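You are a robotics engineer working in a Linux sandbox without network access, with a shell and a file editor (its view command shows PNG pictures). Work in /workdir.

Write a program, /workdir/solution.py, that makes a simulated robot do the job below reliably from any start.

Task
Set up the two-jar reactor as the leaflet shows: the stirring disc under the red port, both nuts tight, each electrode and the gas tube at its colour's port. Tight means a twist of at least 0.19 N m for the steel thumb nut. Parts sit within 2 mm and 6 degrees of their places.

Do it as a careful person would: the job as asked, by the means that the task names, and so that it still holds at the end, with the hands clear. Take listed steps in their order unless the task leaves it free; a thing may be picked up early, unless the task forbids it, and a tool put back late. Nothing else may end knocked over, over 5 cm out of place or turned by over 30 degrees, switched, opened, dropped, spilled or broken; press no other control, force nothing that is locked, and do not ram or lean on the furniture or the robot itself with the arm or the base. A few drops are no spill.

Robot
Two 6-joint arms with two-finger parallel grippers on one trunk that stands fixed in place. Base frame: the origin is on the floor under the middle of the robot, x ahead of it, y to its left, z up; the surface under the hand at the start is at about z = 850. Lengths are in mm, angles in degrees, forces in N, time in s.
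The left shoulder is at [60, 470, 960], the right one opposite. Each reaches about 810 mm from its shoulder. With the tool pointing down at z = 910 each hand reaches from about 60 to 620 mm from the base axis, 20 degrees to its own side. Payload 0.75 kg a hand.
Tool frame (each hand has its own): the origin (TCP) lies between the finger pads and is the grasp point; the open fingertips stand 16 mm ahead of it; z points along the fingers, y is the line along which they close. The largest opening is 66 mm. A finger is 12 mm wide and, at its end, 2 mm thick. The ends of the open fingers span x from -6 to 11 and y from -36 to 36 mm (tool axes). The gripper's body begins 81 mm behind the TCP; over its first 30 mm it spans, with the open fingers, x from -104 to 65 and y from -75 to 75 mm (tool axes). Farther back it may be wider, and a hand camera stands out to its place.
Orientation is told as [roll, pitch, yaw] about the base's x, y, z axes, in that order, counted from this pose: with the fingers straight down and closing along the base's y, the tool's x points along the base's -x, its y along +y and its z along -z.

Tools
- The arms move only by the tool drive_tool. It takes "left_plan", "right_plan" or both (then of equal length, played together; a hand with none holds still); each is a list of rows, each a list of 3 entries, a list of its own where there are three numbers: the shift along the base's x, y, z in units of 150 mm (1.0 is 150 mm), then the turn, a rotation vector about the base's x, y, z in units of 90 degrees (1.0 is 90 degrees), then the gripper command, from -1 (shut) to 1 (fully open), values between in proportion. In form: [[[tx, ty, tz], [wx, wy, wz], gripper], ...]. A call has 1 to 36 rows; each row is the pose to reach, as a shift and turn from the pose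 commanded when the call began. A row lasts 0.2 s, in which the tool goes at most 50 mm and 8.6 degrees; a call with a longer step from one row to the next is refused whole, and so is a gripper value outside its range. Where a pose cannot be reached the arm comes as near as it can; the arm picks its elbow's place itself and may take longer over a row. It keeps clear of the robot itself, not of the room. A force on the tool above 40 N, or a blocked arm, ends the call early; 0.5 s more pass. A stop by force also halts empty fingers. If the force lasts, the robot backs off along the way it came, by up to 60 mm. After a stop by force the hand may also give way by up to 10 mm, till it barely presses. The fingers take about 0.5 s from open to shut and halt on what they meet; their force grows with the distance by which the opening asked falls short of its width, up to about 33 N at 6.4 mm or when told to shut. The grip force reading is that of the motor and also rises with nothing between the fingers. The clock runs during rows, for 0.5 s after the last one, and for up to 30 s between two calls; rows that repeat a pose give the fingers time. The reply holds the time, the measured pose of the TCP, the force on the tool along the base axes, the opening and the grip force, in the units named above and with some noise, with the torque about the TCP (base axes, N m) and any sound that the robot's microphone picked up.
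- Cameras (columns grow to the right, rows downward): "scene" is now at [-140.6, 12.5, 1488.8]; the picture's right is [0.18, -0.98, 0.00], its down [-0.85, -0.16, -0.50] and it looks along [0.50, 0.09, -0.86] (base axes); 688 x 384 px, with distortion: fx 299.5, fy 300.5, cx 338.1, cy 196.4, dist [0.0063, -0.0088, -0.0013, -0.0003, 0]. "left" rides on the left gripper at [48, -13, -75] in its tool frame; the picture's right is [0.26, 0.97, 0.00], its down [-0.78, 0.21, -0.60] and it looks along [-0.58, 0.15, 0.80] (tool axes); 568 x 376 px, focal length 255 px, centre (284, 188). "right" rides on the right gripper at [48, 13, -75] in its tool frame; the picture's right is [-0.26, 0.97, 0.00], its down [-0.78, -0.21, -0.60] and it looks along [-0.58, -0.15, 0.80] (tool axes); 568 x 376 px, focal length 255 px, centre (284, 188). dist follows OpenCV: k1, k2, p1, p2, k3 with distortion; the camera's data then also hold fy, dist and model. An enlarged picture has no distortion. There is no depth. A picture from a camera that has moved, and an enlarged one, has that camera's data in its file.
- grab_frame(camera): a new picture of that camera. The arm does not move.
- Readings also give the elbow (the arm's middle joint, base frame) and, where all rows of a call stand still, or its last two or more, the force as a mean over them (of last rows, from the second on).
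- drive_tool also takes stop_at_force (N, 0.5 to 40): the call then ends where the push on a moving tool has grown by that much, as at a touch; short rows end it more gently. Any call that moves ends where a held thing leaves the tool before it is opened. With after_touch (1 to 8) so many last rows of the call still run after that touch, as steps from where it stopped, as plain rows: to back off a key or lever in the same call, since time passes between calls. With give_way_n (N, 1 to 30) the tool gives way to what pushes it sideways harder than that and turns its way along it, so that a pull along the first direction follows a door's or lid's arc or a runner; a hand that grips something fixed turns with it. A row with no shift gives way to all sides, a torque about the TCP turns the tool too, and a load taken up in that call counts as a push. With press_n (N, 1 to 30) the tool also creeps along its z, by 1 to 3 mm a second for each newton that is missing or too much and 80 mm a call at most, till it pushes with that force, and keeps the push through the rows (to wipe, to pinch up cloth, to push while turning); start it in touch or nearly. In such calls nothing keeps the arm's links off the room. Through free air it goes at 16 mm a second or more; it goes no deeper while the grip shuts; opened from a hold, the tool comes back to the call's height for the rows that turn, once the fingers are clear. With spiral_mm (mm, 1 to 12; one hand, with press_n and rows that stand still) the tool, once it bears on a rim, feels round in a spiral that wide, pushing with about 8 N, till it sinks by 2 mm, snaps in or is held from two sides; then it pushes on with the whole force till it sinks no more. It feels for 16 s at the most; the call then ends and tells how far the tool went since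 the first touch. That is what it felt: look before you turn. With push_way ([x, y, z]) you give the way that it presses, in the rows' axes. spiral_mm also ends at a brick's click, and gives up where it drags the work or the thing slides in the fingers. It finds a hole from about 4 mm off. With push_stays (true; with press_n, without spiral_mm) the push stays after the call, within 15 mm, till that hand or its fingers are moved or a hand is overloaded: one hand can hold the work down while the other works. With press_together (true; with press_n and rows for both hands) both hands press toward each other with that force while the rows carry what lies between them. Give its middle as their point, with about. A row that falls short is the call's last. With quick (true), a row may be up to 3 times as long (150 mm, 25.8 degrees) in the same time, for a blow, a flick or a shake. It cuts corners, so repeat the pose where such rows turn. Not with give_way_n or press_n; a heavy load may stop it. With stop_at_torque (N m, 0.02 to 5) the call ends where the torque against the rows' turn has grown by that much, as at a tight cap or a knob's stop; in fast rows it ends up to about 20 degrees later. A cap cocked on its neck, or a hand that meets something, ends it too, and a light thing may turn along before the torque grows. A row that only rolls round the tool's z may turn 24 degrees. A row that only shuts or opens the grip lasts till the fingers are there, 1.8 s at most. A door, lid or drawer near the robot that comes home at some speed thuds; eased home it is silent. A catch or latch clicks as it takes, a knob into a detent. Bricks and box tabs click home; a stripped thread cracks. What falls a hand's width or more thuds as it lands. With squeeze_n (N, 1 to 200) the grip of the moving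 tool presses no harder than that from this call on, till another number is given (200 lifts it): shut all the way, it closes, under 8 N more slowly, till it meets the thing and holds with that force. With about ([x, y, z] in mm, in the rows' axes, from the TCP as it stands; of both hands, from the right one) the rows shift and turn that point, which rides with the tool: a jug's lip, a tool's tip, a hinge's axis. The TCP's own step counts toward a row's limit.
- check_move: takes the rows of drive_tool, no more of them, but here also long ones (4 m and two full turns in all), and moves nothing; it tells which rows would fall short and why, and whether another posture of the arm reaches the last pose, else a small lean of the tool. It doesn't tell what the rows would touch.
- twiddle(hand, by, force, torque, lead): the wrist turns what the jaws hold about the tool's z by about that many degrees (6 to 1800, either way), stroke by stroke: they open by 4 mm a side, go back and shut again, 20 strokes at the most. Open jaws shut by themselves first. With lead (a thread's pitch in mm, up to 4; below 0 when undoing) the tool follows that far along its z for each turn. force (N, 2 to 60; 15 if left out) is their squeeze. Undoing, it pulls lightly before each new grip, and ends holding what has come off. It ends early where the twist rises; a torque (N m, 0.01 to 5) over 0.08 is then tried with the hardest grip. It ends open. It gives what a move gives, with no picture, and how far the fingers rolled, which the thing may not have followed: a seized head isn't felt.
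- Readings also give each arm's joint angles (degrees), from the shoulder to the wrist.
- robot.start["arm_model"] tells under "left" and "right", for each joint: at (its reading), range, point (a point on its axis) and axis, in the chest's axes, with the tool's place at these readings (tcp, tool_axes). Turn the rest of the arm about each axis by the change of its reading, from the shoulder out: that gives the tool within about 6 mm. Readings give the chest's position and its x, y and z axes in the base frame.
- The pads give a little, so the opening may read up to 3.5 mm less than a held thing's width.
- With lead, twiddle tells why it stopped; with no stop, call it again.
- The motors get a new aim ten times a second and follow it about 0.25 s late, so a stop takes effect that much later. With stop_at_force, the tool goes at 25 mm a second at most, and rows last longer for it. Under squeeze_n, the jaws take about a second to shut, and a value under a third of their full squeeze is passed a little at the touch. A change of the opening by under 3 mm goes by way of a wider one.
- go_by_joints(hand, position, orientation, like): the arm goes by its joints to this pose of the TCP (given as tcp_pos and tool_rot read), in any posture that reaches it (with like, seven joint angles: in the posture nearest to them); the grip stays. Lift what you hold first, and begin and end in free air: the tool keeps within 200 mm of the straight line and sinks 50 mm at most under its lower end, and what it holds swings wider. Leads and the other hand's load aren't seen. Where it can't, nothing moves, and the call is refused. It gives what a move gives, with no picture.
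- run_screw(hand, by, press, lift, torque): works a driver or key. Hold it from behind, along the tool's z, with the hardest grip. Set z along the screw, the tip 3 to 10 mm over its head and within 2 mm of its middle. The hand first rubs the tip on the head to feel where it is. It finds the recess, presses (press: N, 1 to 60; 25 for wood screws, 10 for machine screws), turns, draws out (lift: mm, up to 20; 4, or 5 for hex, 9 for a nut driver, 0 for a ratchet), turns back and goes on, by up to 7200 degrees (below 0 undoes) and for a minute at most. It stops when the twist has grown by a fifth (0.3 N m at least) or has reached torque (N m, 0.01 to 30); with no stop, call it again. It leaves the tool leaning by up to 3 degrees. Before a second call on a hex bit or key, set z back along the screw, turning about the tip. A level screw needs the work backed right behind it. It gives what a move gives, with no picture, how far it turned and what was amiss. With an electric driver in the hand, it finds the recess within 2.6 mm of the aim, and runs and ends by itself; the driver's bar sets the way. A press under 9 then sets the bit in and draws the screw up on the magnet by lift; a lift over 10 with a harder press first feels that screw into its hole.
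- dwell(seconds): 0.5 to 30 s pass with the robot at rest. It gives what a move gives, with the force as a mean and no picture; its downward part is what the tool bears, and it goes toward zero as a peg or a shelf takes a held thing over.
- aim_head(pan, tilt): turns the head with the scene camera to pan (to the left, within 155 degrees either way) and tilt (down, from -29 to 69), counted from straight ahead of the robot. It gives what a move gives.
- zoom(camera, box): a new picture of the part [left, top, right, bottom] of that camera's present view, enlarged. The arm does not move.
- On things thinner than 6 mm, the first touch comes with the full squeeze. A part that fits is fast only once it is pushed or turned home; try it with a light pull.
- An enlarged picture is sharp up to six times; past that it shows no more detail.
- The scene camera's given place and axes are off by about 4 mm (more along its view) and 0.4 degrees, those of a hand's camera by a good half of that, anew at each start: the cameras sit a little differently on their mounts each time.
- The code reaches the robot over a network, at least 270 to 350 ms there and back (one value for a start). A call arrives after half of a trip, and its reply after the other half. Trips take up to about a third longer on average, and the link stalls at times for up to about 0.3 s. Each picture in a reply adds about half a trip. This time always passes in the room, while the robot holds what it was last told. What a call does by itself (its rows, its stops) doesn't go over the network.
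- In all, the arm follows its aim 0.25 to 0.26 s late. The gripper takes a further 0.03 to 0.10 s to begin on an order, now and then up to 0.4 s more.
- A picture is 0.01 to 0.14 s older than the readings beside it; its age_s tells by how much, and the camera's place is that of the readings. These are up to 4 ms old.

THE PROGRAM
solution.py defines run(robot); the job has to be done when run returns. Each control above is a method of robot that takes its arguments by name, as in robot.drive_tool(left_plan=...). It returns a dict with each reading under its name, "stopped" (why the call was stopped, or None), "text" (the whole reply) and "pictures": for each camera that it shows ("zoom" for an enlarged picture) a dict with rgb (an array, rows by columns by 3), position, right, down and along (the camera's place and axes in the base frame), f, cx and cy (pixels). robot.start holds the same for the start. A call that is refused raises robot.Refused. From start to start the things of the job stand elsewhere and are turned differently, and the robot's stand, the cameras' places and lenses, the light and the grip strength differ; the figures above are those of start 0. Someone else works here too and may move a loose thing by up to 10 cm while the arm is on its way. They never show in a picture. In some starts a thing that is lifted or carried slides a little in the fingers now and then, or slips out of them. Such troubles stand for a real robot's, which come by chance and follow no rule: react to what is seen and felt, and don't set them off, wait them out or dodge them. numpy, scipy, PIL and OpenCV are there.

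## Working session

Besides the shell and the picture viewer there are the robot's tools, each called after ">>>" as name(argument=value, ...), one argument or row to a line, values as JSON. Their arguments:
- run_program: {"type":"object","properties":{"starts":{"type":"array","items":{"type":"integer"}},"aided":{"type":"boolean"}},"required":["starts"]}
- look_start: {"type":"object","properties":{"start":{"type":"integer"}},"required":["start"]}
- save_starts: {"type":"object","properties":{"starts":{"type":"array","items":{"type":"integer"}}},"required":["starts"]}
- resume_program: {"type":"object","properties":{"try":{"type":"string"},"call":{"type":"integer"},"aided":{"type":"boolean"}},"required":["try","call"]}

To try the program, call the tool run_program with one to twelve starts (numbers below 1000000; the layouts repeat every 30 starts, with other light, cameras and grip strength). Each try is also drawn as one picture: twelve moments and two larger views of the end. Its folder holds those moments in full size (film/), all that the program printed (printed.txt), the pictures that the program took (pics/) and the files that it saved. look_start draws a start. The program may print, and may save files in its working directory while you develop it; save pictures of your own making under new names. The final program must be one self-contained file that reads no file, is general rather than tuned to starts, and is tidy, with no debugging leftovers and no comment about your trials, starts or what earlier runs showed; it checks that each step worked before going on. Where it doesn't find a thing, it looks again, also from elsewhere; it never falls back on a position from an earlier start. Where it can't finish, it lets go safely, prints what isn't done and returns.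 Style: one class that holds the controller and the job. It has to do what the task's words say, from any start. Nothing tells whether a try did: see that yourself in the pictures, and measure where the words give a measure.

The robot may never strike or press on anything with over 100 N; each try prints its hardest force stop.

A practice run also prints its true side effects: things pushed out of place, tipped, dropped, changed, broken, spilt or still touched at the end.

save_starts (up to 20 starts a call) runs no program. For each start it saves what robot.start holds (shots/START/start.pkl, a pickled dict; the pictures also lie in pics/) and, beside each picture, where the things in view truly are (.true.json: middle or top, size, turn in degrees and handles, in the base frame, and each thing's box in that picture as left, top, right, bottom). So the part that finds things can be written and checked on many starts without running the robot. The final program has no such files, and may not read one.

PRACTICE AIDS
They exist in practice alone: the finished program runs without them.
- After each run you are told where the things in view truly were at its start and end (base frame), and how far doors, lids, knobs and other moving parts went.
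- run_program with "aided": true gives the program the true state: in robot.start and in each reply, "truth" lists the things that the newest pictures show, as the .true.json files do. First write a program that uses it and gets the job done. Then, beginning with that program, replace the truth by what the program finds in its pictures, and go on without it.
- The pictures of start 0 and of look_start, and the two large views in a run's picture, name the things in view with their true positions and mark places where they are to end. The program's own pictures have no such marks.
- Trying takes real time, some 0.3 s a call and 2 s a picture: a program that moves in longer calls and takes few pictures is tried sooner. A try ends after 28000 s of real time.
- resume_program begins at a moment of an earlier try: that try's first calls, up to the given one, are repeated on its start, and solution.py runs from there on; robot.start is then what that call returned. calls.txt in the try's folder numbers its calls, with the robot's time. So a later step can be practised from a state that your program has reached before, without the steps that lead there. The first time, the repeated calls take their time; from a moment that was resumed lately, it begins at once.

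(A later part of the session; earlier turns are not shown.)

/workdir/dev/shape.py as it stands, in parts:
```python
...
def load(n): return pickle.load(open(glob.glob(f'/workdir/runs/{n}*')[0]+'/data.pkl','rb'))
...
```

```bash
cd /workdir; cat dev/shape.py dev/sheet.py dev/m_finger.py dev/m_lid.py dev/m_world3.py dev/a4.py; ls shots/0 shots/0/pics runs/004_start0 runs/004_start0/pics | head -120
```

```text
import sys,glob,pickle;sys.path.insert(0,'/workdir/dev')
from vis import *
from sheet import sheet
from scipy.optimize import least_squares
np.set_printoptions(precision=2,suppress=True,linewidth=200)
def load(n): return pickle.load(open(glob.glob(f'/workdir/runs/{n}*')[0]+'/data.pkl','rb'))
def place(v,v0,x,piv):
    R=rv(x[3:]);v.R=R@v0[1];v.p=piv+R@(v0[0]-piv)+x[:3]
def coarse(vs,solids,org,reach=60,blur=1.5,rolls=range(-6,7,2),scales=(.94,.97,1,1.03,1.06)):
    v=vs[0];X,T,_=outline(solids,v.p-org);X=X[k:=~blocked(solids,v.p-org,X)]+org;T=T[k];best=(-1,)
    p0,R0=v.p.copy(),v.R.copy();c=X.mean(0);ray=unit(c-p0)
    for a in rolls:
        for s in scales:
            v.R=rv(ray*np.radians(a))@R0;v.p=c+(p0-c)*s;uv,n=normals(v,X,T);k=in_view(v,uv)
            sc,d=shift_search(v,uv[k],n[k],reach,blur)
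            if sc>best[0]:
                u=project(v,c)+d;r2=unit(v.R@np.r_[(u-v.c)/v.f,1]);best=(sc,v.p.copy(),rv(np.cross(r2,ray))@v.R)
    for w in vs: w.p,w.R=best[1].copy(),best[2].copy()
    return best[0]
def bundle(groups,build,par,free,org,sched=((10,2),(6,1.5),(4,1),(2.5,1),(1.5,.8),(1.5,.8)),rot_sig=.1):
    """groups: lists of views sharing a camera pose"""
    for reach,blur in sched:
        base=[(g[0].p.copy(),g[0].R.copy()) for g in groups];obs=[];M=[];S=build(NS(**par))
        for gi,g in enumerate(groups):
            X,T,_=outline(S,g[0].p-org,M=M);vis=~blocked(S,g[0].p-org,X);X=X+org
            for v in g:
                uv,n=normals(v,X,T);k=np.where(vis&in_view(v,uv))[0]
                if not len(k):continue
                off,w=peaks(v,uv[k],n[k],reach+1,blur);sc=w*np.exp(-.5*(off/reach*1.5)**2);j=sc.argmax(1);i=np.arange(len(k));ok=sc[i,j]>.15
                obs.append((gi,v,k[ok],(uv[k]+off[i,j][:,None]*n[k])[ok],n[k][ok],len(k)))
        def res(x):
            p=dict(par);p.update(zip(free,x[:len(free)]));S2=build(NS(**p));out=[];Xs=[]
            for gi,g in enumerate(groups):
                for v in g: place(v,base[gi],x[len(free)+6*gi:][:6],org)
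                Xs.append(outline(S2,g[0].p-org,M=M)[0]+org)
            for gi,v,k,uv,n,_ in obs: out.append(((project(v,Xs[gi][k])-uv)*n).sum(1))
            out.append((x[:len(free)]-[par[k] for k in free])*.3)
            out.append((x[len(free):].reshape(-1,6)*[.02,.02,.02,1/rot_sig,1/rot_sig,1/rot_sig]).ravel())
            return np.concatenate(out)
        x0=np.r_[[par[k] for k in free],np.zeros(6*len(groups))]
        r=least_squares(res,x0,loss='cauchy',f_scale=reach/4,x_scale=np.r_[np.ones(len(free)),[1,1,1,.01,.01,.01]*len(groups)],max_nfev=8)
        e=res(r.x);par.update(zip(free,r.x[:len(free)]))
    print('rms',np.median(np.abs(e)),[(len(o[2]),o[5]) for o in obs]);print({k:round(float(par[k]),2) for k in free})
def overlay(v,S,org):
    X,T,_=outline(S,v.p-org);return draw(v,X[~blocked(S,v.p-org,X)]+org)
def shape_fit(V,build,par,free,reach,blur=.8,mask=None):
    """V: list of (view, origin); cameras are marginalised out per group id (view.gid) if set"""
    S=build(NS(**par));nf=len(free);H=np.eye(nf)*.3;b=np.zeros(nf);acc={}
    for v,org in V:
        M=[];X,T,_=outline(S,v.p-org,M=M);k=in_view(v,project(v,X+org))&~blocked(S,v.p-org,X)
        if mask is not None:k&=mask(v,X+org)
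        if not k.any():continue
        uv,n=normals(v,X[k]+org,T[k]);off,w=peaks(v,uv,n,reach+1,blur);s=w/(1+(off/reach*2)**2)**2;j=s.argmax(1);i=np.arange(len(j));s=s[i,j];r=np.where(s>0,off[i,j],0)
        Jm=[]
        for f in free:
            p=dict(par);p[f]+=.01;Jm.append(((project(v,outline(build(NS(**p)),v.p-org,M=M)[0][k]+org)-uv)*n).sum(1)/.01)
        A=X[k];Y=(A+org-v.p)@v.R;g=v.f/Y[:,2:]*np.c_[n,-(n*Y[:,:2]).sum(1)/Y[:,2]]@v.R.T
        Jm=np.c_[np.array(Jm).T,g,np.cross(A,g)];a=acc.setdefault(getattr(v,'gid',id(v)),[0,0]);a[0]=a[0]+Jm.T@(Jm*s[:,None]);a[1]=a[1]+Jm.T@(s*r)
    for h,g in acc.values():
        K=h[:nf,nf:]@np.linalg.inv(h[nf:,nf:]+np.diag([.01]*3+[100]*3));H+=h[:nf,:nf]-K@h[nf:,:nf];b+=g[:nf]-K@g[nf:]
    d=np.linalg.solve(H,b)
    for f,x in zip(free,d):par[f]+=x
def fingers_open(v,X):
    uv=project(v,X)
    if v.cam=='right': uv=np.c_[568-uv[:,0],uv[:,1]]
    m=np.ones(len(X),bool)
    for poly in ([(-50,112),(204,100),(206,135),(70,390),(-50,390)],[(352,145),(368,140),(620,245),(620,390),(405,390)]):
        c=np.array(poly,np.float32);m&=np.array([cv2.pointPolygonTest(c,(float(a),float(b)),False)<0 for a,b in uv])
    return m
import sys,pickle,numpy as np,cv2
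def sheet(ims,out,cols=3,scale=1.0,labels=None):
    ims=[cv2.resize(m,None,fx=scale,fy=scale,interpolation=cv2.INTER_AREA) if scale!=1 else m.copy() for m in ims]
    h=max(m.shape[0] for m in ims);w=max(m.shape[1] for m in ims);rows=(len(ims)+cols-1)//cols
    W=np.zeros((rows*h,cols*w,3),np.uint8)
    for i,m in enumerate(ims):
        m=np.ascontiguousarray(m)
        if labels: cv2.putText(m,str(labels[i]),(3,13),cv2.FONT_HERSHEY_SIMPLEX,0.45,(255,255,0),1,cv2.LINE_AA)
        W[i//cols*h:i//cols*h+m.shape[0],i%cols*w:i%cols*w+m.shape[1]]=m
    cv2.imwrite(out,W[...,::-1])
if __name__=='__main__':
    import glob
    run=sorted(glob.glob('/workdir/runs/%s*'%sys.argv[1]))[0]
    P=pickle.load(open(run+'/data.pkl','rb'))['pics']
    idx=eval(sys.argv[2]) if len(sys.argv)>2 else range(len(P))
    cols=int(sys.argv[3]) if len(sys.argv)>3 else 3
    sc=float(sys.argv[4]) if len(sys.argv)>4 else 1
    gam=float(sys.argv[5]) if len(sys.argv)>5 else 1
    sheet([(255*(P[i]['rgb']/255.)**gam).astype(np.uint8) for i in idx],'/workdir/pics/m.png',cols,sc,[f"{i} {P[i]['tag']}" for i in idx])
from shape import *
from base import rpy
from scipy.linalg import block_diag
items=[]
def add(pic,r,h,key):
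    v=view(pic);R=rpy(r[h+'_tool_rot']);v.p=(v.p-r[h+'_tcp_pos'])@R;v.R=R.T@v.R;v.h=h;v.w=r[h+'_grip_width'];v.key=key;items.append(v)
for p in load('007')['pics'][:16]: add(p,p['r'],p['cam'],(0,p['cam']))
for i in range(1,20):
    s=pickle.load(open(f'/workdir/shots/{i}/start.pkl','rb'))
    for h in('left','right'): add(s['pictures'][h],s,h,(i,h))
N={}
for h in('left','right'):
    vs=[v for v in items if v.h==h];N[h]=(np.mean([v.p for v in vs],0),Rot.from_matrix([v.R for v in vs]).mean().as_matrix());print(h,N[h][0],np.round(N[h][1].T,4).tolist())
keys=sorted({v.key for v in items});X={k:np.zeros(6) for k in keys}
par=dict(xa=7.8,xb=-1.8,t=1.5,kbx=-.375,kby=.03,kfx=.235,kfy=.47,zb=16,ya=0)
def wire(p,w):
    L=[]
    for s in(-1,1):
        A=np.array([p['xa'],s*(w/2+p['ya']),16]);B=np.array([p['xb'],s*(w/2+p['ya']),p['zb']]);C=A+[0,s*p['t'],0]
        L+=[(A+.15*(B-A),A+.85*(B-A),5),(B+[p['kbx']*2,s*p['kby']*2,-2],B+[p['kbx']*55,s*p['kby']*55,-55],25),(C+[p['kfx']*2,s*p['kfy']*2,-2],C+[p['kfx']*28,s*p['kfy']*28,-28],20)]
    return np.vstack([np.linspace(a,b,n) for a,b,n in L]),np.vstack([np.tile(unit(b-a),(n,1)) for a,b,n in L])
def setv(v,x): v.p=N[v.h][0]+x[:3];v.R=rv(x[3:])@N[v.h][1]
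names=list(par);nf=len(names)
for reach,blur in((16,2),(16,2),(12,1.5),(10,1.5),(8,1.2),(6,1),(4,1),(3,1),(2,.8),(2,.8),(1.5,.8),(1.5,.8)):
    H=block_diag(np.diag([1,1,1,400,400,400,400,1,1.]),*[np.diag([.25,.25,.25,7e4,7e4,7e4])]*len(keys));b=-H@np.r_[np.zeros(nf),np.concatenate([X[k] for k in keys])];res=[]
    for v in items:
        if v.w<20: continue
        setv(v,X[v.key]);P,T=wire(par,v.w);k=in_view(v,project(v,P));uv,n=normals(v,P[k],T[k]);off,w=peaks(v,uv,n,reach+1,blur);s=w/(1+(off/reach*1.5)**2)**2;j=s.argmax(1);i=np.arange(len(j));s=s[i,j];r=np.where(s>0,off[i,j],0);res+=list(r[s>0])
        Jm=np.zeros((len(r),len(b)));o=nf+6*keys.index(v.key)
        for c,f in enumerate(names): Jm[:,c]=((project(v,wire(dict(par,**{f:par[f]+1e-4}),v.w)[0][k])-uv)*n).sum(1)/1e-4
        for c in range(6):
            setv(v,X[v.key]+1e-5*np.eye(6)[c]);Jm[:,o+c]=((project(v,P[k])-uv)*n).sum(1)/1e-5
        s=s/reach**2;H+=Jm.T@(Jm*s[:,None]);b+=Jm.T@(s*r)
    d=np.linalg.solve(H,b)
    for c,f in enumerate(names):par[f]+=d[c]
    for c,k in enumerate(keys):X[k]+=d[nf+6*c:][:6]
print(np.median(np.abs(res)),{k:round(float(x),3) for k,x in par.items()})
A=np.array([X[k] for k in keys]);A[:,3:]*=57.3;print(A.mean(0),A.std(0))
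for k in keys:
    if k[0] in(0,1,9):print(k,X[k][:3],X[k][3:]*57.3)
ims=[]
for v in [items[i] for i in(0,1,5,9,20,31)]: setv(v,X[v.key]);ims.append(draw(v,wire(par,v.w)[0]))
sheet(ims,'/workdir/pics/m.png',3)
from shape import *
P=load('004')['pics']
def lid(p):
    S=[box([-28,-110,0],[28,110,10],7)]
    for s in(-1,1):
        S+=[ring(p.sr,10,0,s*p.sy),ring(p.br,10,0,s*p.by)]
        for t in(-1,1):
            b=(s,t)==(-1,1)
            S+=[ring(p.cr2 if b else p.cr,10,t*p.px,s*p.py),ring(p.hr2 if b else p.hr,10,t*p.px,s*p.py)]
    return S
par=dict(sr=3.6,sy=96,br=4.3,by=39,cr=11.5,hr=6,px=13,py=58,cr2=11.5,hr2=6)
org=np.array([243,-255,856.])
G=[[view(P[i]) for i in g] for g in([20,21,22],)]
for g in G: print(coarse(g,lid(NS(**par)),org))
bundle([G[0][:1]],lid,par,list(par),org,sched=((10,2),(10,2),(6,1.5),(4,1),(2.5,1),(1.5,.8)))
for v in G[0][1:]: v.p,v.R=G[0][0].p,G[0][0].R
bundle(G,lid,par,list(par),org,sched=((6,1.5),(4,1),(2.5,1),(1.5,.8)))
ims=[overlay(v,lid(NS(**par)),org) for g in G for v in g]
py=par['sy']
def stand(p):
    S=[box([-37.5,-110,0],[37.5,110,p.h],1)]
    for s in(-1,1):
        S+=[tube(p.wo,p.h,p.wz,p.wi,0,s*p.wy),tube(p.pr,p.h,p.f0,0,0,s*p.py),tube(p.fr,p.f0,p.f1,0,0,s*p.py),tube(p.sr,p.f1,p.top,0,0,s*p.py)]
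    return S
par=dict(h=10,wo=35,wi=29,wz=22,wy=52,pr=5,py=py,f0=81,f1=87,fr=12,sr=3,top=113)
org=np.array([285,10,856.])
G=[[view(P[i]) for i in g] for g in([1,2],[4,5,7])]
for g in G: print(coarse(g,stand(NS(**par)),org))
bundle(G,stand,par,[],org,sched=((10,2),(6,1.5)))
bundle(G,stand,par,list(par),org,sched=((14,2),(10,2),(10,2),(6,1.5),(4,1),(2.5,1),(1.5,.8)))
sheet(ims[1:2]+[overlay(v,stand(NS(**par)),org) for g in G for v in g],'/workdir/pics/m.png',3)
from shape import *
def world(p):
    S=[box([-p.sx,-p.sy,0],[p.sx,p.sy,p.h],1)]
    for s in(-1,1):
        S+=[tube(p.wo,p.h,p.wz,p.wi,0,s*52),tube(5,p.h,85,0,0,s*98),tube(11,p.f0,p.f1,0,0,s*98),tube(2.9,90,112,0,0,s*98)]
    S+=[box([p.hx0,-p.hy,0],[p.hx1,p.hy,p.hz],3)]+[ring(p.hr,p.hz,102,y) for y in(-50,0,50)]
    S+=[box([20-107.5,-390,-6],[20+107.5,390,0],12)]
    S+=[box([p.rx0,-265-p.ry,p.rz0],[p.rx1,-265+p.ry,p.rz],1)]
    for y in(-175,-235,-355): S+=[tube(7,77,p.cz,0,95,y)]
    S+=[tube(8,77,p.bz,0,95,-295)]
    return S
par=dict(sx=37.3,sy=109.8,h=12,wo=34,wi=29,wz=24,f0=85,f1=90,hx0=89,hx1=115,hy=68,hz=12,hr=6,rx0=22,rx1=110,ry=118,rz0=72,rz=77,cz=95,bz=97)
V=[];S=world(NS(**par))
for st,org in((0,[285,10,856.]),(9,[335,60,856.]),(1,[435,60,856.])):
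    org=np.array(org);D=pickle.load(open(f'/workdir/runs/006_start{st}/data.pkl','rb'))
    for i,pic in enumerate(D['pics']):
        v=view(pic);v.cam=pic['cam'];v.st=st;v.pic={k:x for k,x in pic.items() if k!='rgb'};v.model=D['start']['arm_model'][v.cam]
        c=coarse([v],S[:13],org,reach=35,blur=1,rolls=(-5,-2.5,0,2.5,5),scales=(.97,1,1.03))
        locate([v],S[:14],org,((7,1.2),(5,1),(3,1)),mask=fingers_open);v.sc=locate([v],S,org,((4,1),(3,1),(2,.7)),mask=fingers_open);V.append((v,org))
for reach in(6,5,4,3,2,1.5):
    shape_fit([x for x in V if x[0].sc>.6][::2],world,par,list(par),reach,mask=fingers_open);S=world(NS(**par))
    for v,org in V: v.sc=locate([v],S,org,((max(reach,3),.8),(1.5,.7)),mask=fingers_open)
print({k:round(float(x),2) for k,x in par.items()})
pickle.dump([dict(st=v.st,cam=v.cam,pic=v.pic,p=v.p,R=v.R,sc=v.sc,model=v.model) for v,_ in V],open('poses.pkl','wb'))
from base import *
from vis import view
import sys
np.set_printoptions(precision=2,suppress=True,linewidth=200,floatmode='fixed',sign=' ')
O=pickle.load(open('poses.pkl','rb'))
def feats(o):
    h=o['cam'];A=Arm(o['model']);r=o['pic']['r'];R=rpy(r[h+'_tool_rot']);p=np.array(r[h+'_tcp_pos']);v=view(dict(o['pic'],rgb=None))
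    E=o['R']@v.R.T;y=np.r_[o['p']-v.p,logr(E)];q=np.array(r[h+'_joint angles'])[J]
    pp,RR,Jm,P=A.fk(q,True);ax=Jm[3:].T
    col=lambda a,c:np.r_[np.cross(a,v.p-c),a]
    Jq=np.array([col(a,c) for a,c in zip(ax,P)]).T*np.pi/180
    masses=[(0.9,(P[1]+P[2])/2+.2*(P[2]-P[1]),1),(0.35,P[2]+.35*(P[4]-P[2]),2),(0.41,P[2]+.85*(P[4]-P[2]),3),(0.12,P[4]+R@[0,0,45],4),(0.55,P[4]+R@[-12,0,95],5)]
    tau=np.array([sum(m*9.81e-3*np.cross(c-P[i],[0,0,-1])@ax[i] for m,c,k in masses if k>=i) for i in range(6)])
    F=dict(off=Jq,sag=(Jq*tau)[:,1:5],sgn=(Jq*np.tanh(tau*10))[:,1:6],mt=np.r_[R,0*R],mr=np.r_[0*R,R]*np.pi/180,wt=np.r_[np.eye(3),np.zeros((3,3))],
      wr=np.array([col(a,P[0]) for a in np.eye(3)[:2]]).T*np.pi/180,
      len=np.r_[np.c_[(P[2]-P[1])/306,(P[4]-P[2])/300],np.zeros((3,2))],gain=Jq*np.radians(q-[65,20,60,0,90,30]),sin=np.c_[Jq*np.sin(np.radians(q)),Jq*np.cos(np.radians(q))])
    F['offp']=np.array([np.r_[np.cross(a,p-c),0,0,0] for a,c in zip(ax,P)]).T[:,:5]*np.pi/180
    F['lin']=np.r_[np.kron(np.eye(3),(p-[330,0,1080])/100),np.zeros((3,9))]
    F['jt']=np.r_[np.c_[ax[1],np.cross(ax[1],[0,0,1]),ax[4],np.cross(ax[4],ax[3]),np.cross(ax[4],ax[5])],np.zeros((3,5))]
    return y,F,tau
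sig=dict(offp=2,lin=1,jt=3,off=3,sag=.3,sgn=.3,mt=2,mr=.3,wt=5,wr=.3,len=1,gain=.5,sin=.3)
W=np.array([4,4,4,1000,1000,1000.])
data={(st,h):[feats(o) for o in O if o['st']==st and o['cam']==h and o['sc']>.7] for st in(0,9,1) for h in('left','right')}
for keys in (['off','mt','mr','wt'],['off','mt','mr','offp'],['off','mt','mr','offp','wt'],['off','mt','mr','lin','wt'],['off','mt','mr','jt','wt'],['off','mt','mr','offp','wt','wr','sag']):
    print(keys)
    for k,d in data.items():
        A=np.vstack([np.hstack([F[n] for n in keys])*W[:,None] for y,F,_ in d]);b=np.concatenate([y*W for y,F,_ in d]);s=np.concatenate([[sig[n]]*d[0][1][n].shape[1] for n in keys])
        x=np.linalg.solve(A.T@A+np.diag(1/s**2),A.T@b);e=(b-A@x).reshape(-1,6)/W
        print(' ',k[0],k[1][0],len(d),'%.2f mm %.3f deg'%(np.sqrt((e[:,:3]**2).sum(1).mean()),np.degrees(np.sqrt((e[:,3:]**2).sum(1).mean()))),x if keys[3]=='offp' and len(keys)<6 else '',end='\n' if keys[3]=='offp' and len(keys)<6 else '')
    print()
runs/004_start0:
calls.txt
data.pkl
film
film.png
pics
printed.txt
solution.py

runs/004_start0/pics:
000_left.json
000_left.png
000_right.json
000_right.png
000_scene.json
000_scene.png
005_left.json
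005_left.png
006_zoom.json
006_zoom.png
007_zoom.json
007_zoom.png
009_left.json
009_left.png
010_zoom.json
010_zoom.png
012_zoom.json
012_zoom.png
013_zoom.json
013_zoom.png
014_zoom.json
014_zoom.png
018_left.json
018_left.png
019_zoom.json
019_zoom.png
020_zoom.json
020_zoom.png
021_zoom.json
021_zoom.png
022_zoom.json
022_zoom.png
025_left.json
025_left.png
026_zoom.json
026_zoom.png
027_zoom.json
027_zoom.png
028_zoom.json
028_zoom.png
029_zoom.json
029_zoom.png
030_zoom.json
030_zoom.png
034_right.json
034_right.png
035_zoom.json
035_zoom.png
036_zoom.json
036_zoom.png
037_zoom.json
037_zoom.png
041_right.json
041_right.png
042_zoom.json
042_zoom.png
043_zoom.json
043_zoom.png
046_right.json
046_right.png
047_zoom.json
047_zoom.png
048_zoom.json
048_zoom.png
049_zoom.json
049_zoom.png
050_zoom.json
050_zoom.png

shots/0:
pics
start.pkl

shots/0/pics:
000_left.json
000_left.png
000_left.true.json
000_right.json
000_right.png
000_right.true.json
000_scene.json
000_scene.png
000_scene.true.json
```

View /workdir/start0/pics/000_scene.png

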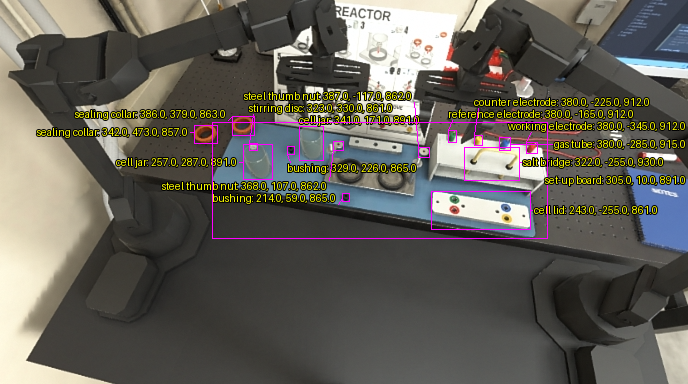

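```bash
cd /workdir; python3 -c "
import pickle
P=pickle.load(open('runs/004_start0/data.pkl','rb'))['pics']
for i,p in enumerate(P): print(i,p['tag'],p['cam'],round(p['f']),end=' | ')
import json
print(json.dumps(json.load(open('shots/0/pics/000_scene.true.json')))[:3500])
"; python3 dev/sheet.py 004 "range(1,36)" 6 0.5 1
```

```text
0 top left 255 | 1 stand top left 528 | 2 stand L top left 1077 | 3 obl left 255 | 4 stand left 665 | 5 post left 1529 | 6 nut left 1528 | 7 well left 1245 | 8 top left 255 | 9 disc left 1528 | 10 collar left 1276 | 11 bush left 1529 | 12 jar left 535 | 13 obl left 255 | 14 disc left 1529 | 15 collar left 1493 | 16 bush left 1528 | 17 jar left 995 | 18 nut left 1528 | 19 top right 255 | 20 lid right 514 | 21 lid L right 1118 | 22 lid R right 1231 | 23 top right 255 | 24 rack right 491 | 25 bush right 1528 | 26 obl right 255 | 27 rack right 481 | 28 red right 1528 | 29 blue right 1528 | 30 bridge right 926 | {"time_s": 0.0, "things": [{"name": "cell jar", "centre": [257.0, 287.0, 891.0], "size": [57.0, 57.0, 70.0], "yaw": -3.0, "tilt": 0, "foot_top_z": [856.0, 926.0], "box": [243, 144, 272, 179]}, {"name": "sealing collar", "centre": [342.0, 473.0, 857.0], "size": [58.0, 58.0, 15.0], "yaw": 102.0, "tilt": 0, "foot_top_z": [850.0, 865.0], "box": [194, 125, 217, 143]}, {"name": "cell jar", "centre": [341.0, 171.0, 891.0], "size": [57.0, 57.0, 70.0], "yaw": 94.0, "tilt": 0, "foot_top_z": [856.0, 926.0], "box": [299, 126, 323, 160]}, {"name": "sealing collar", "centre": [386.0, 379.0, 863.0], "size": [58.0, 58.0, 15.0], "yaw": -17.0, "tilt": 0, "foot_top_z": [856.0, 871.0], "box": [232, 116, 254, 135]}, {"name": "stirring disc", "centre": [323.0, 330.0, 861.0], "size": [20.0, 20.0, 10.0], "yaw": 68.0, "tilt": 0, "foot_top_z": [856.0, 866.0], "box":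 [249, 143, 257, 150]}, {"name": "cell lid", "centre": [243.0, -255.0, 861.0], "size": [220.0, 56.0, 10.0], "yaw": -90.0, "tilt": 0, "foot_top_z": [856.0, 866.0], "box": [431, 191, 530, 229]}, {"name": "bushing", "centre": [329.0, 226.0, 865.0], "size": [16.0, 16.0, 18.0], "yaw": 105.0, "tilt": 0, "foot_top_z": [856.0, 874.0], "box": [287, 146, 294, 154]}, {"name": "bushing", "centre": [214.0, 59.0, 865.0], "size": [16.0, 16.0, 18.0], "yaw": 155.0, "tilt": 0, "foot_top_z": [856.0, 874.0], "box": [342, 193, 349, 201]}, {"name": "working electrode", "centre": [380.0, -345.0, 912.0], "size": [14.0, 14.0, 102.0], "yaw": -90.0, "tilt": 0, "foot_top_z": [861.0, 963.0], "box": [526, 142, 537, 153]}, {"name": "reference electrode", "centre": [380.0, -165.0, 912.0], "size": [14.0, 14.0, 102.0], "yaw": -90.0, "tilt": 0, "foot_top_z": [861.0, 963.0], "box": [448, 130, 456, 142]}, {"name": "counter electrode", "centre": [380.0, -225.0, 912.0], "size": [14.0, 14.0, 102.0], "yaw": -90.0, "tilt": 0, "foot_top_z": [861.0, 963.0], "box": [474, 135, 482, 145]}, {"name": "gas tube", "centre": [380.0, -285.0, 915.0], "size": [16.0, 16.0, 104.0], "yaw": -90.0, "tilt": 0, "foot_top_z": [863.0, 967.0], "box": [499, 137, 510, 150]}, {"name": "salt bridge", "centre": [322.0, -255.0, 930.0], "size": [92.0, 14.0, 117.0], "yaw": -90.0, "tilt": 0, "foot_top_z": [871.0, 988.0], "box": [464, 147, 519, 180]}, {"name": "steel thumb nut", "centre": [368.0, 107.0, 862.0], "size": [26.0, 26.0, 13.0], "yaw": 74.0, "tilt": 0, "foot_top_z": [856.0, 869.0], "box": [333, 141, 343, 150]}, {"name": "steel thumb nut", "centre": [387.0, -117.0, 862.0], "size": [26.0, 26.0, 13.0], "yaw": -25.0, "tilt": 0, "foot_top_z": [856.0, 869.0], "box": [418, 147, 429, 157]}, {"name": "set-up board", "centre": [305.0, 10.0, 891.0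], "size": [780.0, 215.0, 83.0], "yaw": -90.0, "tilt": 0, "foot_top_z": [850.0, 933.0], "box": [212, 122, 547, 238]}]}Traceback (most recent call last):
  File "/workdir/dev/sheet.py", line 19, in <module>
    sheet([(255*(P[i]['rgb']/255.)**gam).astype(np.uint8) for i in idx],'/workdir/pics/m.png',cols,sc,[f"{i} {P[i]['tag']}" for i in idx])
                 ~^^^
IndexError: list index out of range
```

View /workdir/pics/m.png

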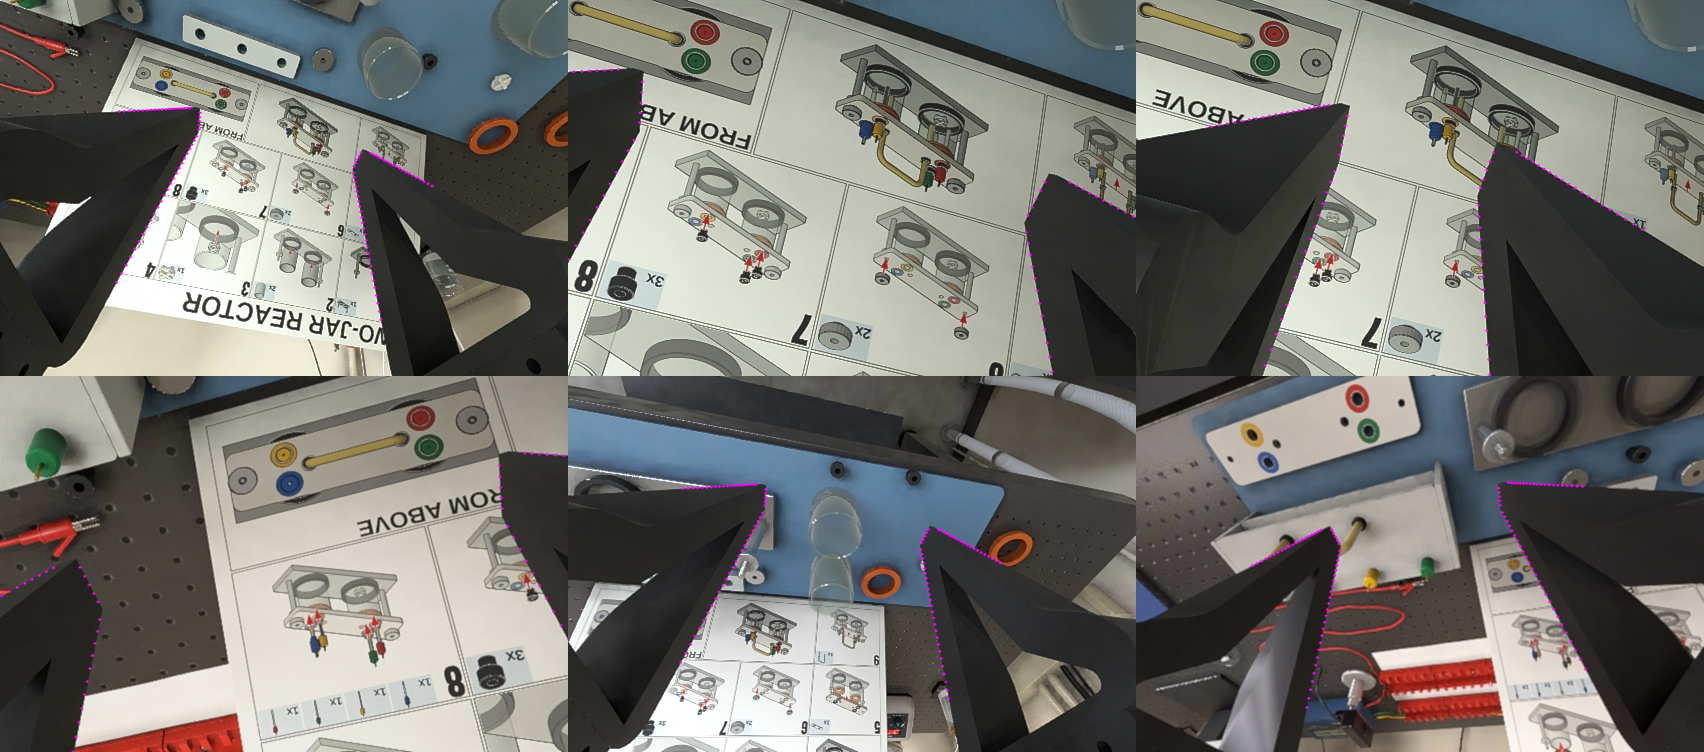

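```bash
cd /workdir; python3 dev/sheet.py 004 "[4,5,6,7,14,15,16,17,18,27,28,30]" 3 1 0.8
```

```text
(no output)
```

View /workdir/pics/m.png

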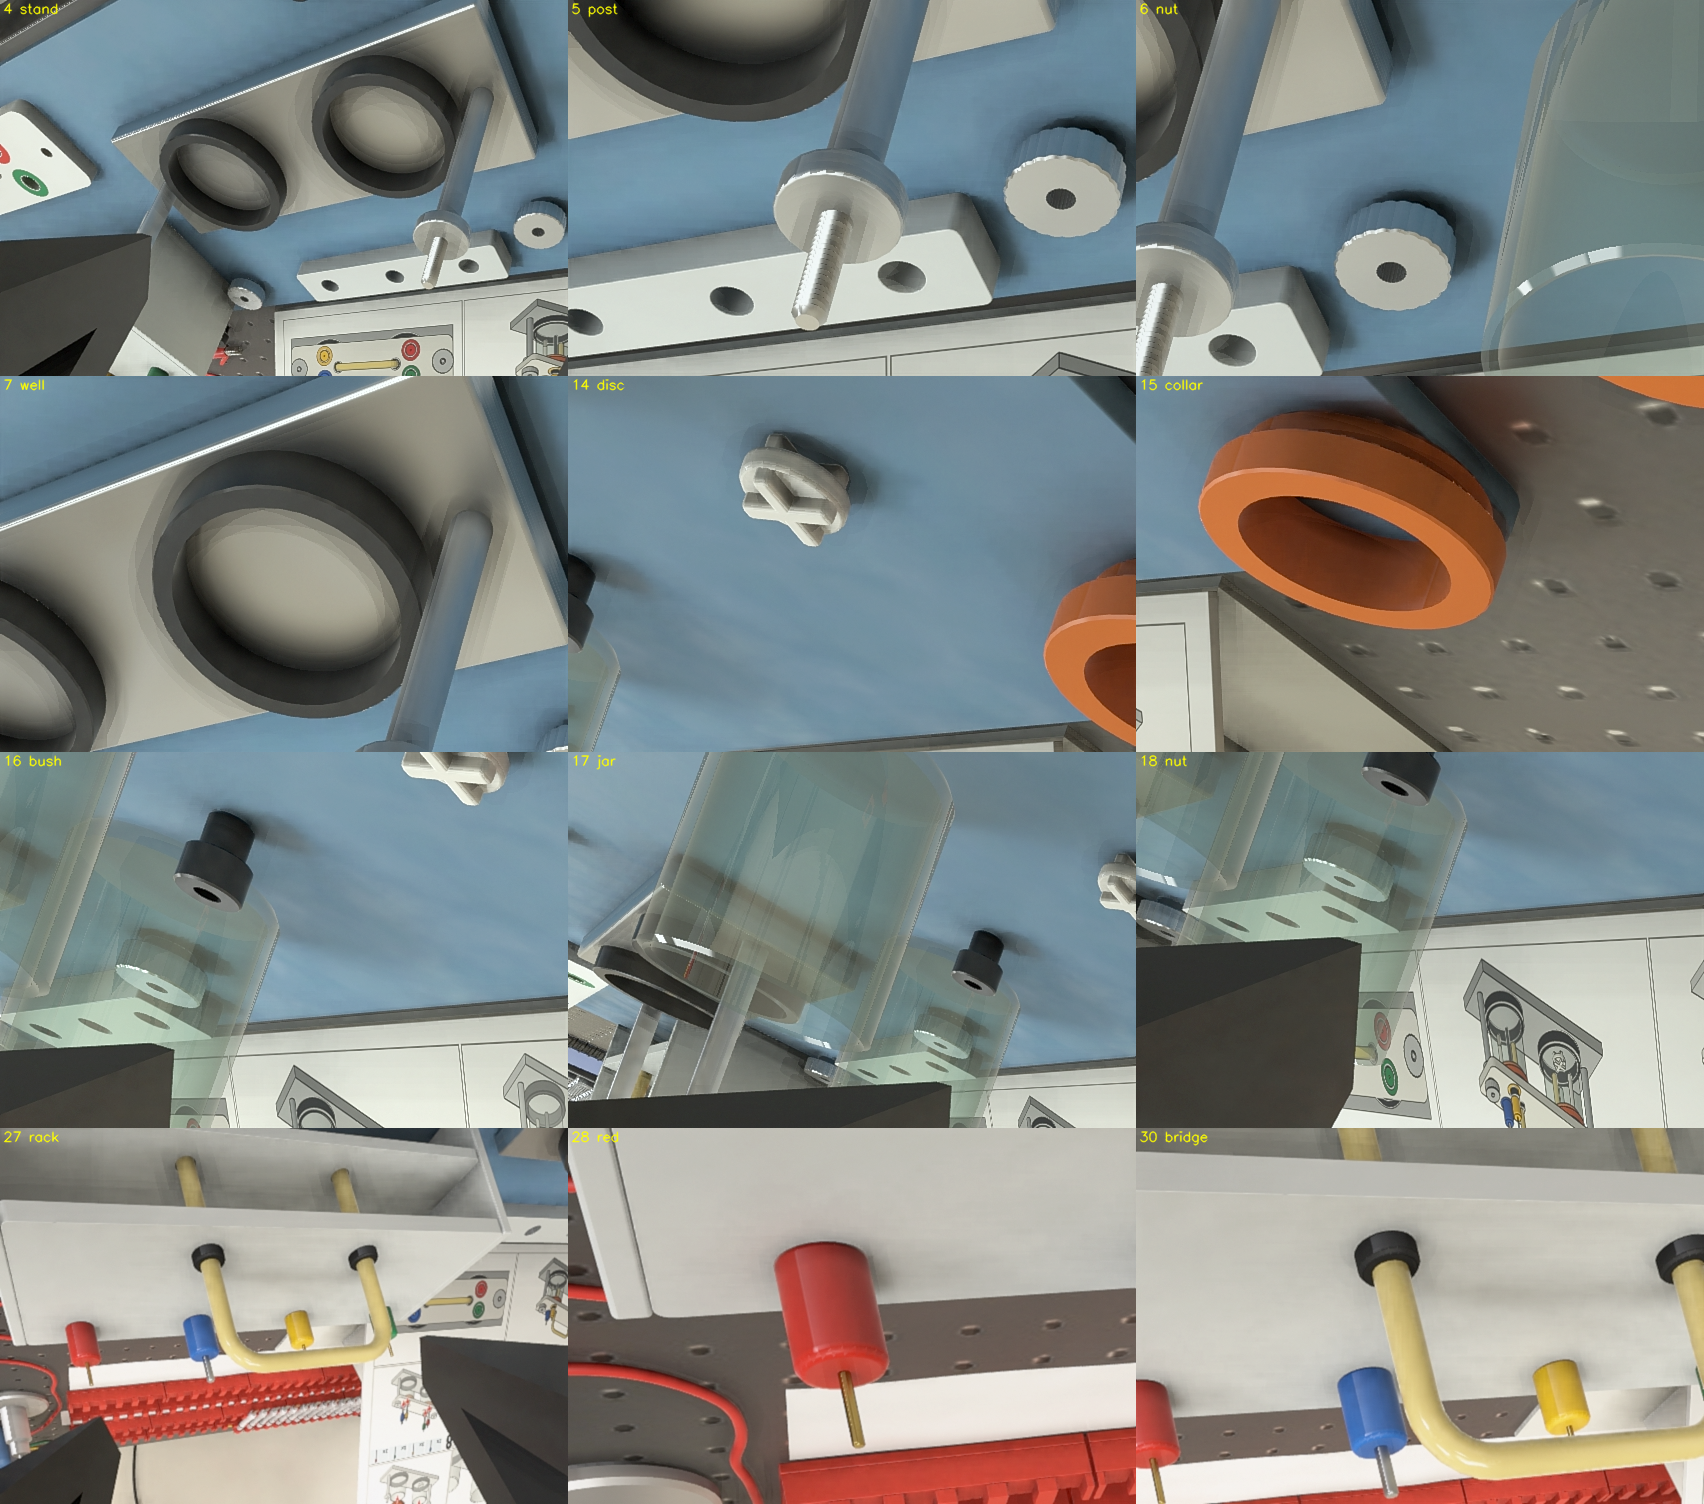

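```bash
cd /workdir; cat > dev/lay.py <<'E'
import json,glob,numpy as np
def layout(i):
    T={}
    for f in sorted(glob.glob(f'/workdir/shots/{i}/pics/*.true.json')):
        for t in json.load(open(f))['things']: T[(t['name'],tuple(t['centre']))]=t
    return list(T.values())
if __name__=='__main__':
  for i in range(20):
    L=layout(i);b=[t for t in L if t['name']=='set-up board'];
    s=np.array(b[0]['centre'][:2])-[20,0]
    dl=lambda p:int(np.hypot(p[0]-60,p[1]-470));dr=lambda p:int(np.hypot(p[0]-60,p[1]+470))
    g=lambda n:' '.join('(%d,%d)'%tuple(np.array(t['centre'][:2])-s) for t in L if n in t['name'])
    print(i,s,'Rwell L',dl(s+[0,-52]),'green port R',dr(s+[14,59]),'Lnut L',dl(s+[0,98]),'Rnut R',dr(s+[0,-98]),'|nut',g('nut'),'|bush',g('bush'),'|jar',g('jar'),'|col',g('collar'),'|d',g('disc'),'|lid',g('lid'))
E
python3 dev/lay.py
```

```text
0 [285.  10.] Rwell L 559 green port R 589 Lnut L 426 Rnut R 443 |nut (83,97) (102,-127) |bush (44,216) (-71,49) |jar (-28,277) (56,161) |col (57,463) (101,369) |d (38,320) |lid (-42,-265)Traceback (most recent call last):
  File "/workdir/dev/lay.py", line 10, in <module>
    s=np.array(b[0]['centre'][:2])-[20,0]
               ~^^^
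IndexError: list index out of range
```

```bash
cd /workdir; cat > dev/lay.py <<'E'
import json,glob,numpy as np
def layout(i):
    T={}
    for f in sorted(glob.glob(f'/workdir/shots/{i}/pics/*.true.json')):
        for t in json.load(open(f))['things']: T[(t['name'],tuple(t['centre']))]=t
    return list(T.values())
def stand(L):
    for n,o in (('set-up board',(20,0)),('salt bridge',(37,-265)),('reference electrode',(95,-175)),('working electrode',(95,-355)),('counter electrode',(95,-235))):
        b=[t for t in L if t['name']==n]
        if b: return np.array(b[0]['centre'][:2])-o
if __name__=='__main__':
  for i in range(20):
    L=layout(i);s=stand(L)
    if s is None: print(i,'?');continue
    dl=lambda p:int(np.hypot(p[0]-60,p[1]-470));dr=lambda p:int(np.hypot(p[0]-60,p[1]+470))
    g=lambda n:''.join('(%d,%d)'%tuple(np.array(t['centre'][:2])-s) for t in L if n in t['name'])
    print(i,s.astype(int),'L>Rwell',dl(s+[0,-52]),'R>green',dr(s+[14,59]),'nuts',dl(s+[0,98]),dr(s+[0,-98]),'|nut',g('nut'),'|bush',g('bush'),'|jar',g('jar'),'|col',g('collar'),'|d',g('disc'),'|lid',g('lid'))
E
python3 dev/lay.py
```

```text
0 [285  10] L>Rwell 559 R>green 589 nuts 426 443 |nut (83,97)(102,-127) |bush (44,216)(-71,49) |jar (-28,277)(56,161) |col (57,463)(101,369) |d (38,320) |lid (-42,-265)
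1 [435  60] L>Rwell 595 R>green 705 nuts 487 572 |nut (95,105)(90,-115) |bush (-57,131)(-86,-66) |jar (-57,238)(56,169)(0,0) |col (-56,379)(89,371) |d (11,289) |lid (-42,-265)
2 [385  10] L>Rwell 606 R>green 636 nuts 486 501 |nut (95,105) |bush (69,-29)(-76,97) |jar (-28,180)(70,180)(0,0) |col (-46,307)(46,292) |d (-2,398) |lid (-16,-303)
3 [385 -40] L>Rwell 649 R>green 595 nuts 524 464 |nut (86,86)(95,-105) |bush (-84,261)(-78,176) |jar (-28,180)(62,189) |col (75,266)(-6,441) |d (37,328) |lid (-29,-299)
4 [385  10] L>Rwell 606 R>green 636 nuts 486 501 |nut (95,105)(95,-105) |bush (11,-161)(100,278) |jar (-16,172)(89,190)(0,0) |col (-51,324)(10,472) |d  |lid (-33,-328)
5 [385  10] L>Rwell 606 R>green 636 nuts 486 501 |nut (93,116) |bush (62,-6)(4,-162)(167,-173) |jar (-28,180)(61,214) |col (-46,341)(103,364) |d (-14,449) |lid (-66,-262)
6 [285  10] L>Rwell 559 R>green 589 nuts 426 443 |nut (95,105)(95,-105) |bush (67,45)(68,-64) |jar (-34,163)(77,289)(0,0) |col (-54,318)(60,455) |d (20,352) |lid (-42,-265)
7 [285 110] L>Rwell 469 R>green 682 nuts 345 531 |nut (95,105)(80,-103) |bush (-81,201)(-65,0)(66,-14) |jar (-64,289)(70,180) |col (-56,397)(21,287) |d (53,401) |lid (-42,-265)
8 [285  60] L>Rwell 513 R>green 635 nuts 384 487 |nut (95,105)(74,-10) |bush (61,47)(165,-234) |jar (-28,180)(70,180) |col (-19,447)(132,359) |d (38,360) |lid (-42,-265)
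9 [335  60] L>Rwell 537 R>green 656 nuts 415 512 |nut (65,69)(95,-105) |bush (164,318)(-73,267)(65,-37) |jar (-47,173)(70,180) |col (34,300)(-63,372) |d (20,352) |lid (-42,-265)
10 [435  60] L>Rwell 595 R>green 705 nuts 487 572 |nut (95,105)(95,-105) |bush (94,288) |jar (-28,180)(70,180)(0,0) |col (-44,378)(42,400) |d (11,276) |lid (-34,-323)
11 [285  10] L>Rwell 559 R>green 589 nuts 426 443 |nut (74,124)(95,-105) |bush (51,299)(166,-159)(-83,-43) |jar (-34,203)(70,180) |col (-63,309)(-29,394) |d (40,370) |lid (-42,-265)
12 [335 110] L>Rwell 495 R>green 701 nuts 379 554 |nut (95,105)(101,-88) |bush (-62,-23)(-77,-128)(166,-157) |jar (-45,243)(70,180) |col (114,358)(70,275) |d (-4,460) |lid (-42,-265)
13 [435  10] L>Rwell 634 R>green 664 nuts 521 535 |nut (72,7) |bush (112,164)(-83,212)(-65,-60) |jar (-28,180)(57,185)(0,0) |col (14,294)(-58,377) |d  |lid (-62,-254)
14 [285  10] L>Rwell 559 R>green 589 nuts 426 443 |nut (72,72)(95,-105) |bush (-60,-19)(-60,-52)(-82,86) |jar (-65,170)(70,180) |col (-28,275)(63,308) |d (2,383) |lid (-42,-265)
15 [435 -40] L>Rwell 675 R>green 624 nuts 557 500 |nut (72,118) |bush (170,-157)(62,248) |jar (-13,199)(70,180)(0,0) |col (-27,467)(83,362) |d (13,277) |lid (-8,-247)
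16 [385 110] L>Rwell 524 R>green 723 nuts 417 581 |nut (95,105)(66,-109) |bush (102,0)(-83,137) |jar (-28,180)(70,180) |col (83,451)(88,331) |d (14,389) |lid (-35,-339)
17 [285 160] L>Rwell 426 R>green 729 nuts 309 577 |nut (105,92)(95,-105) |bush (71,-51)(-72,-94)(8,-153) |jar (-28,180)(70,180) |col (102,444)(56,289) |d (-8,355) |lid (-42,-265)
18 [335  60] L>Rwell 537 R>green 656 nuts 415 512 |nut (77,89) |bush (-73,-75)(68,9) |jar (-32,162)(70,180)(0,0) |col (7,290)(103,379) |d (-32,403) |lid (-42,-265)
19 [285  60] L>Rwell 513 R>green 635 nuts 384 487 |nut (85,146)(173,-163) |bush (102,50)(-82,251)(-80,53) |jar (-28,180)(84,217) |col (-28,275)(96,379) |d (-3,397) |lid (-42,-265)
```

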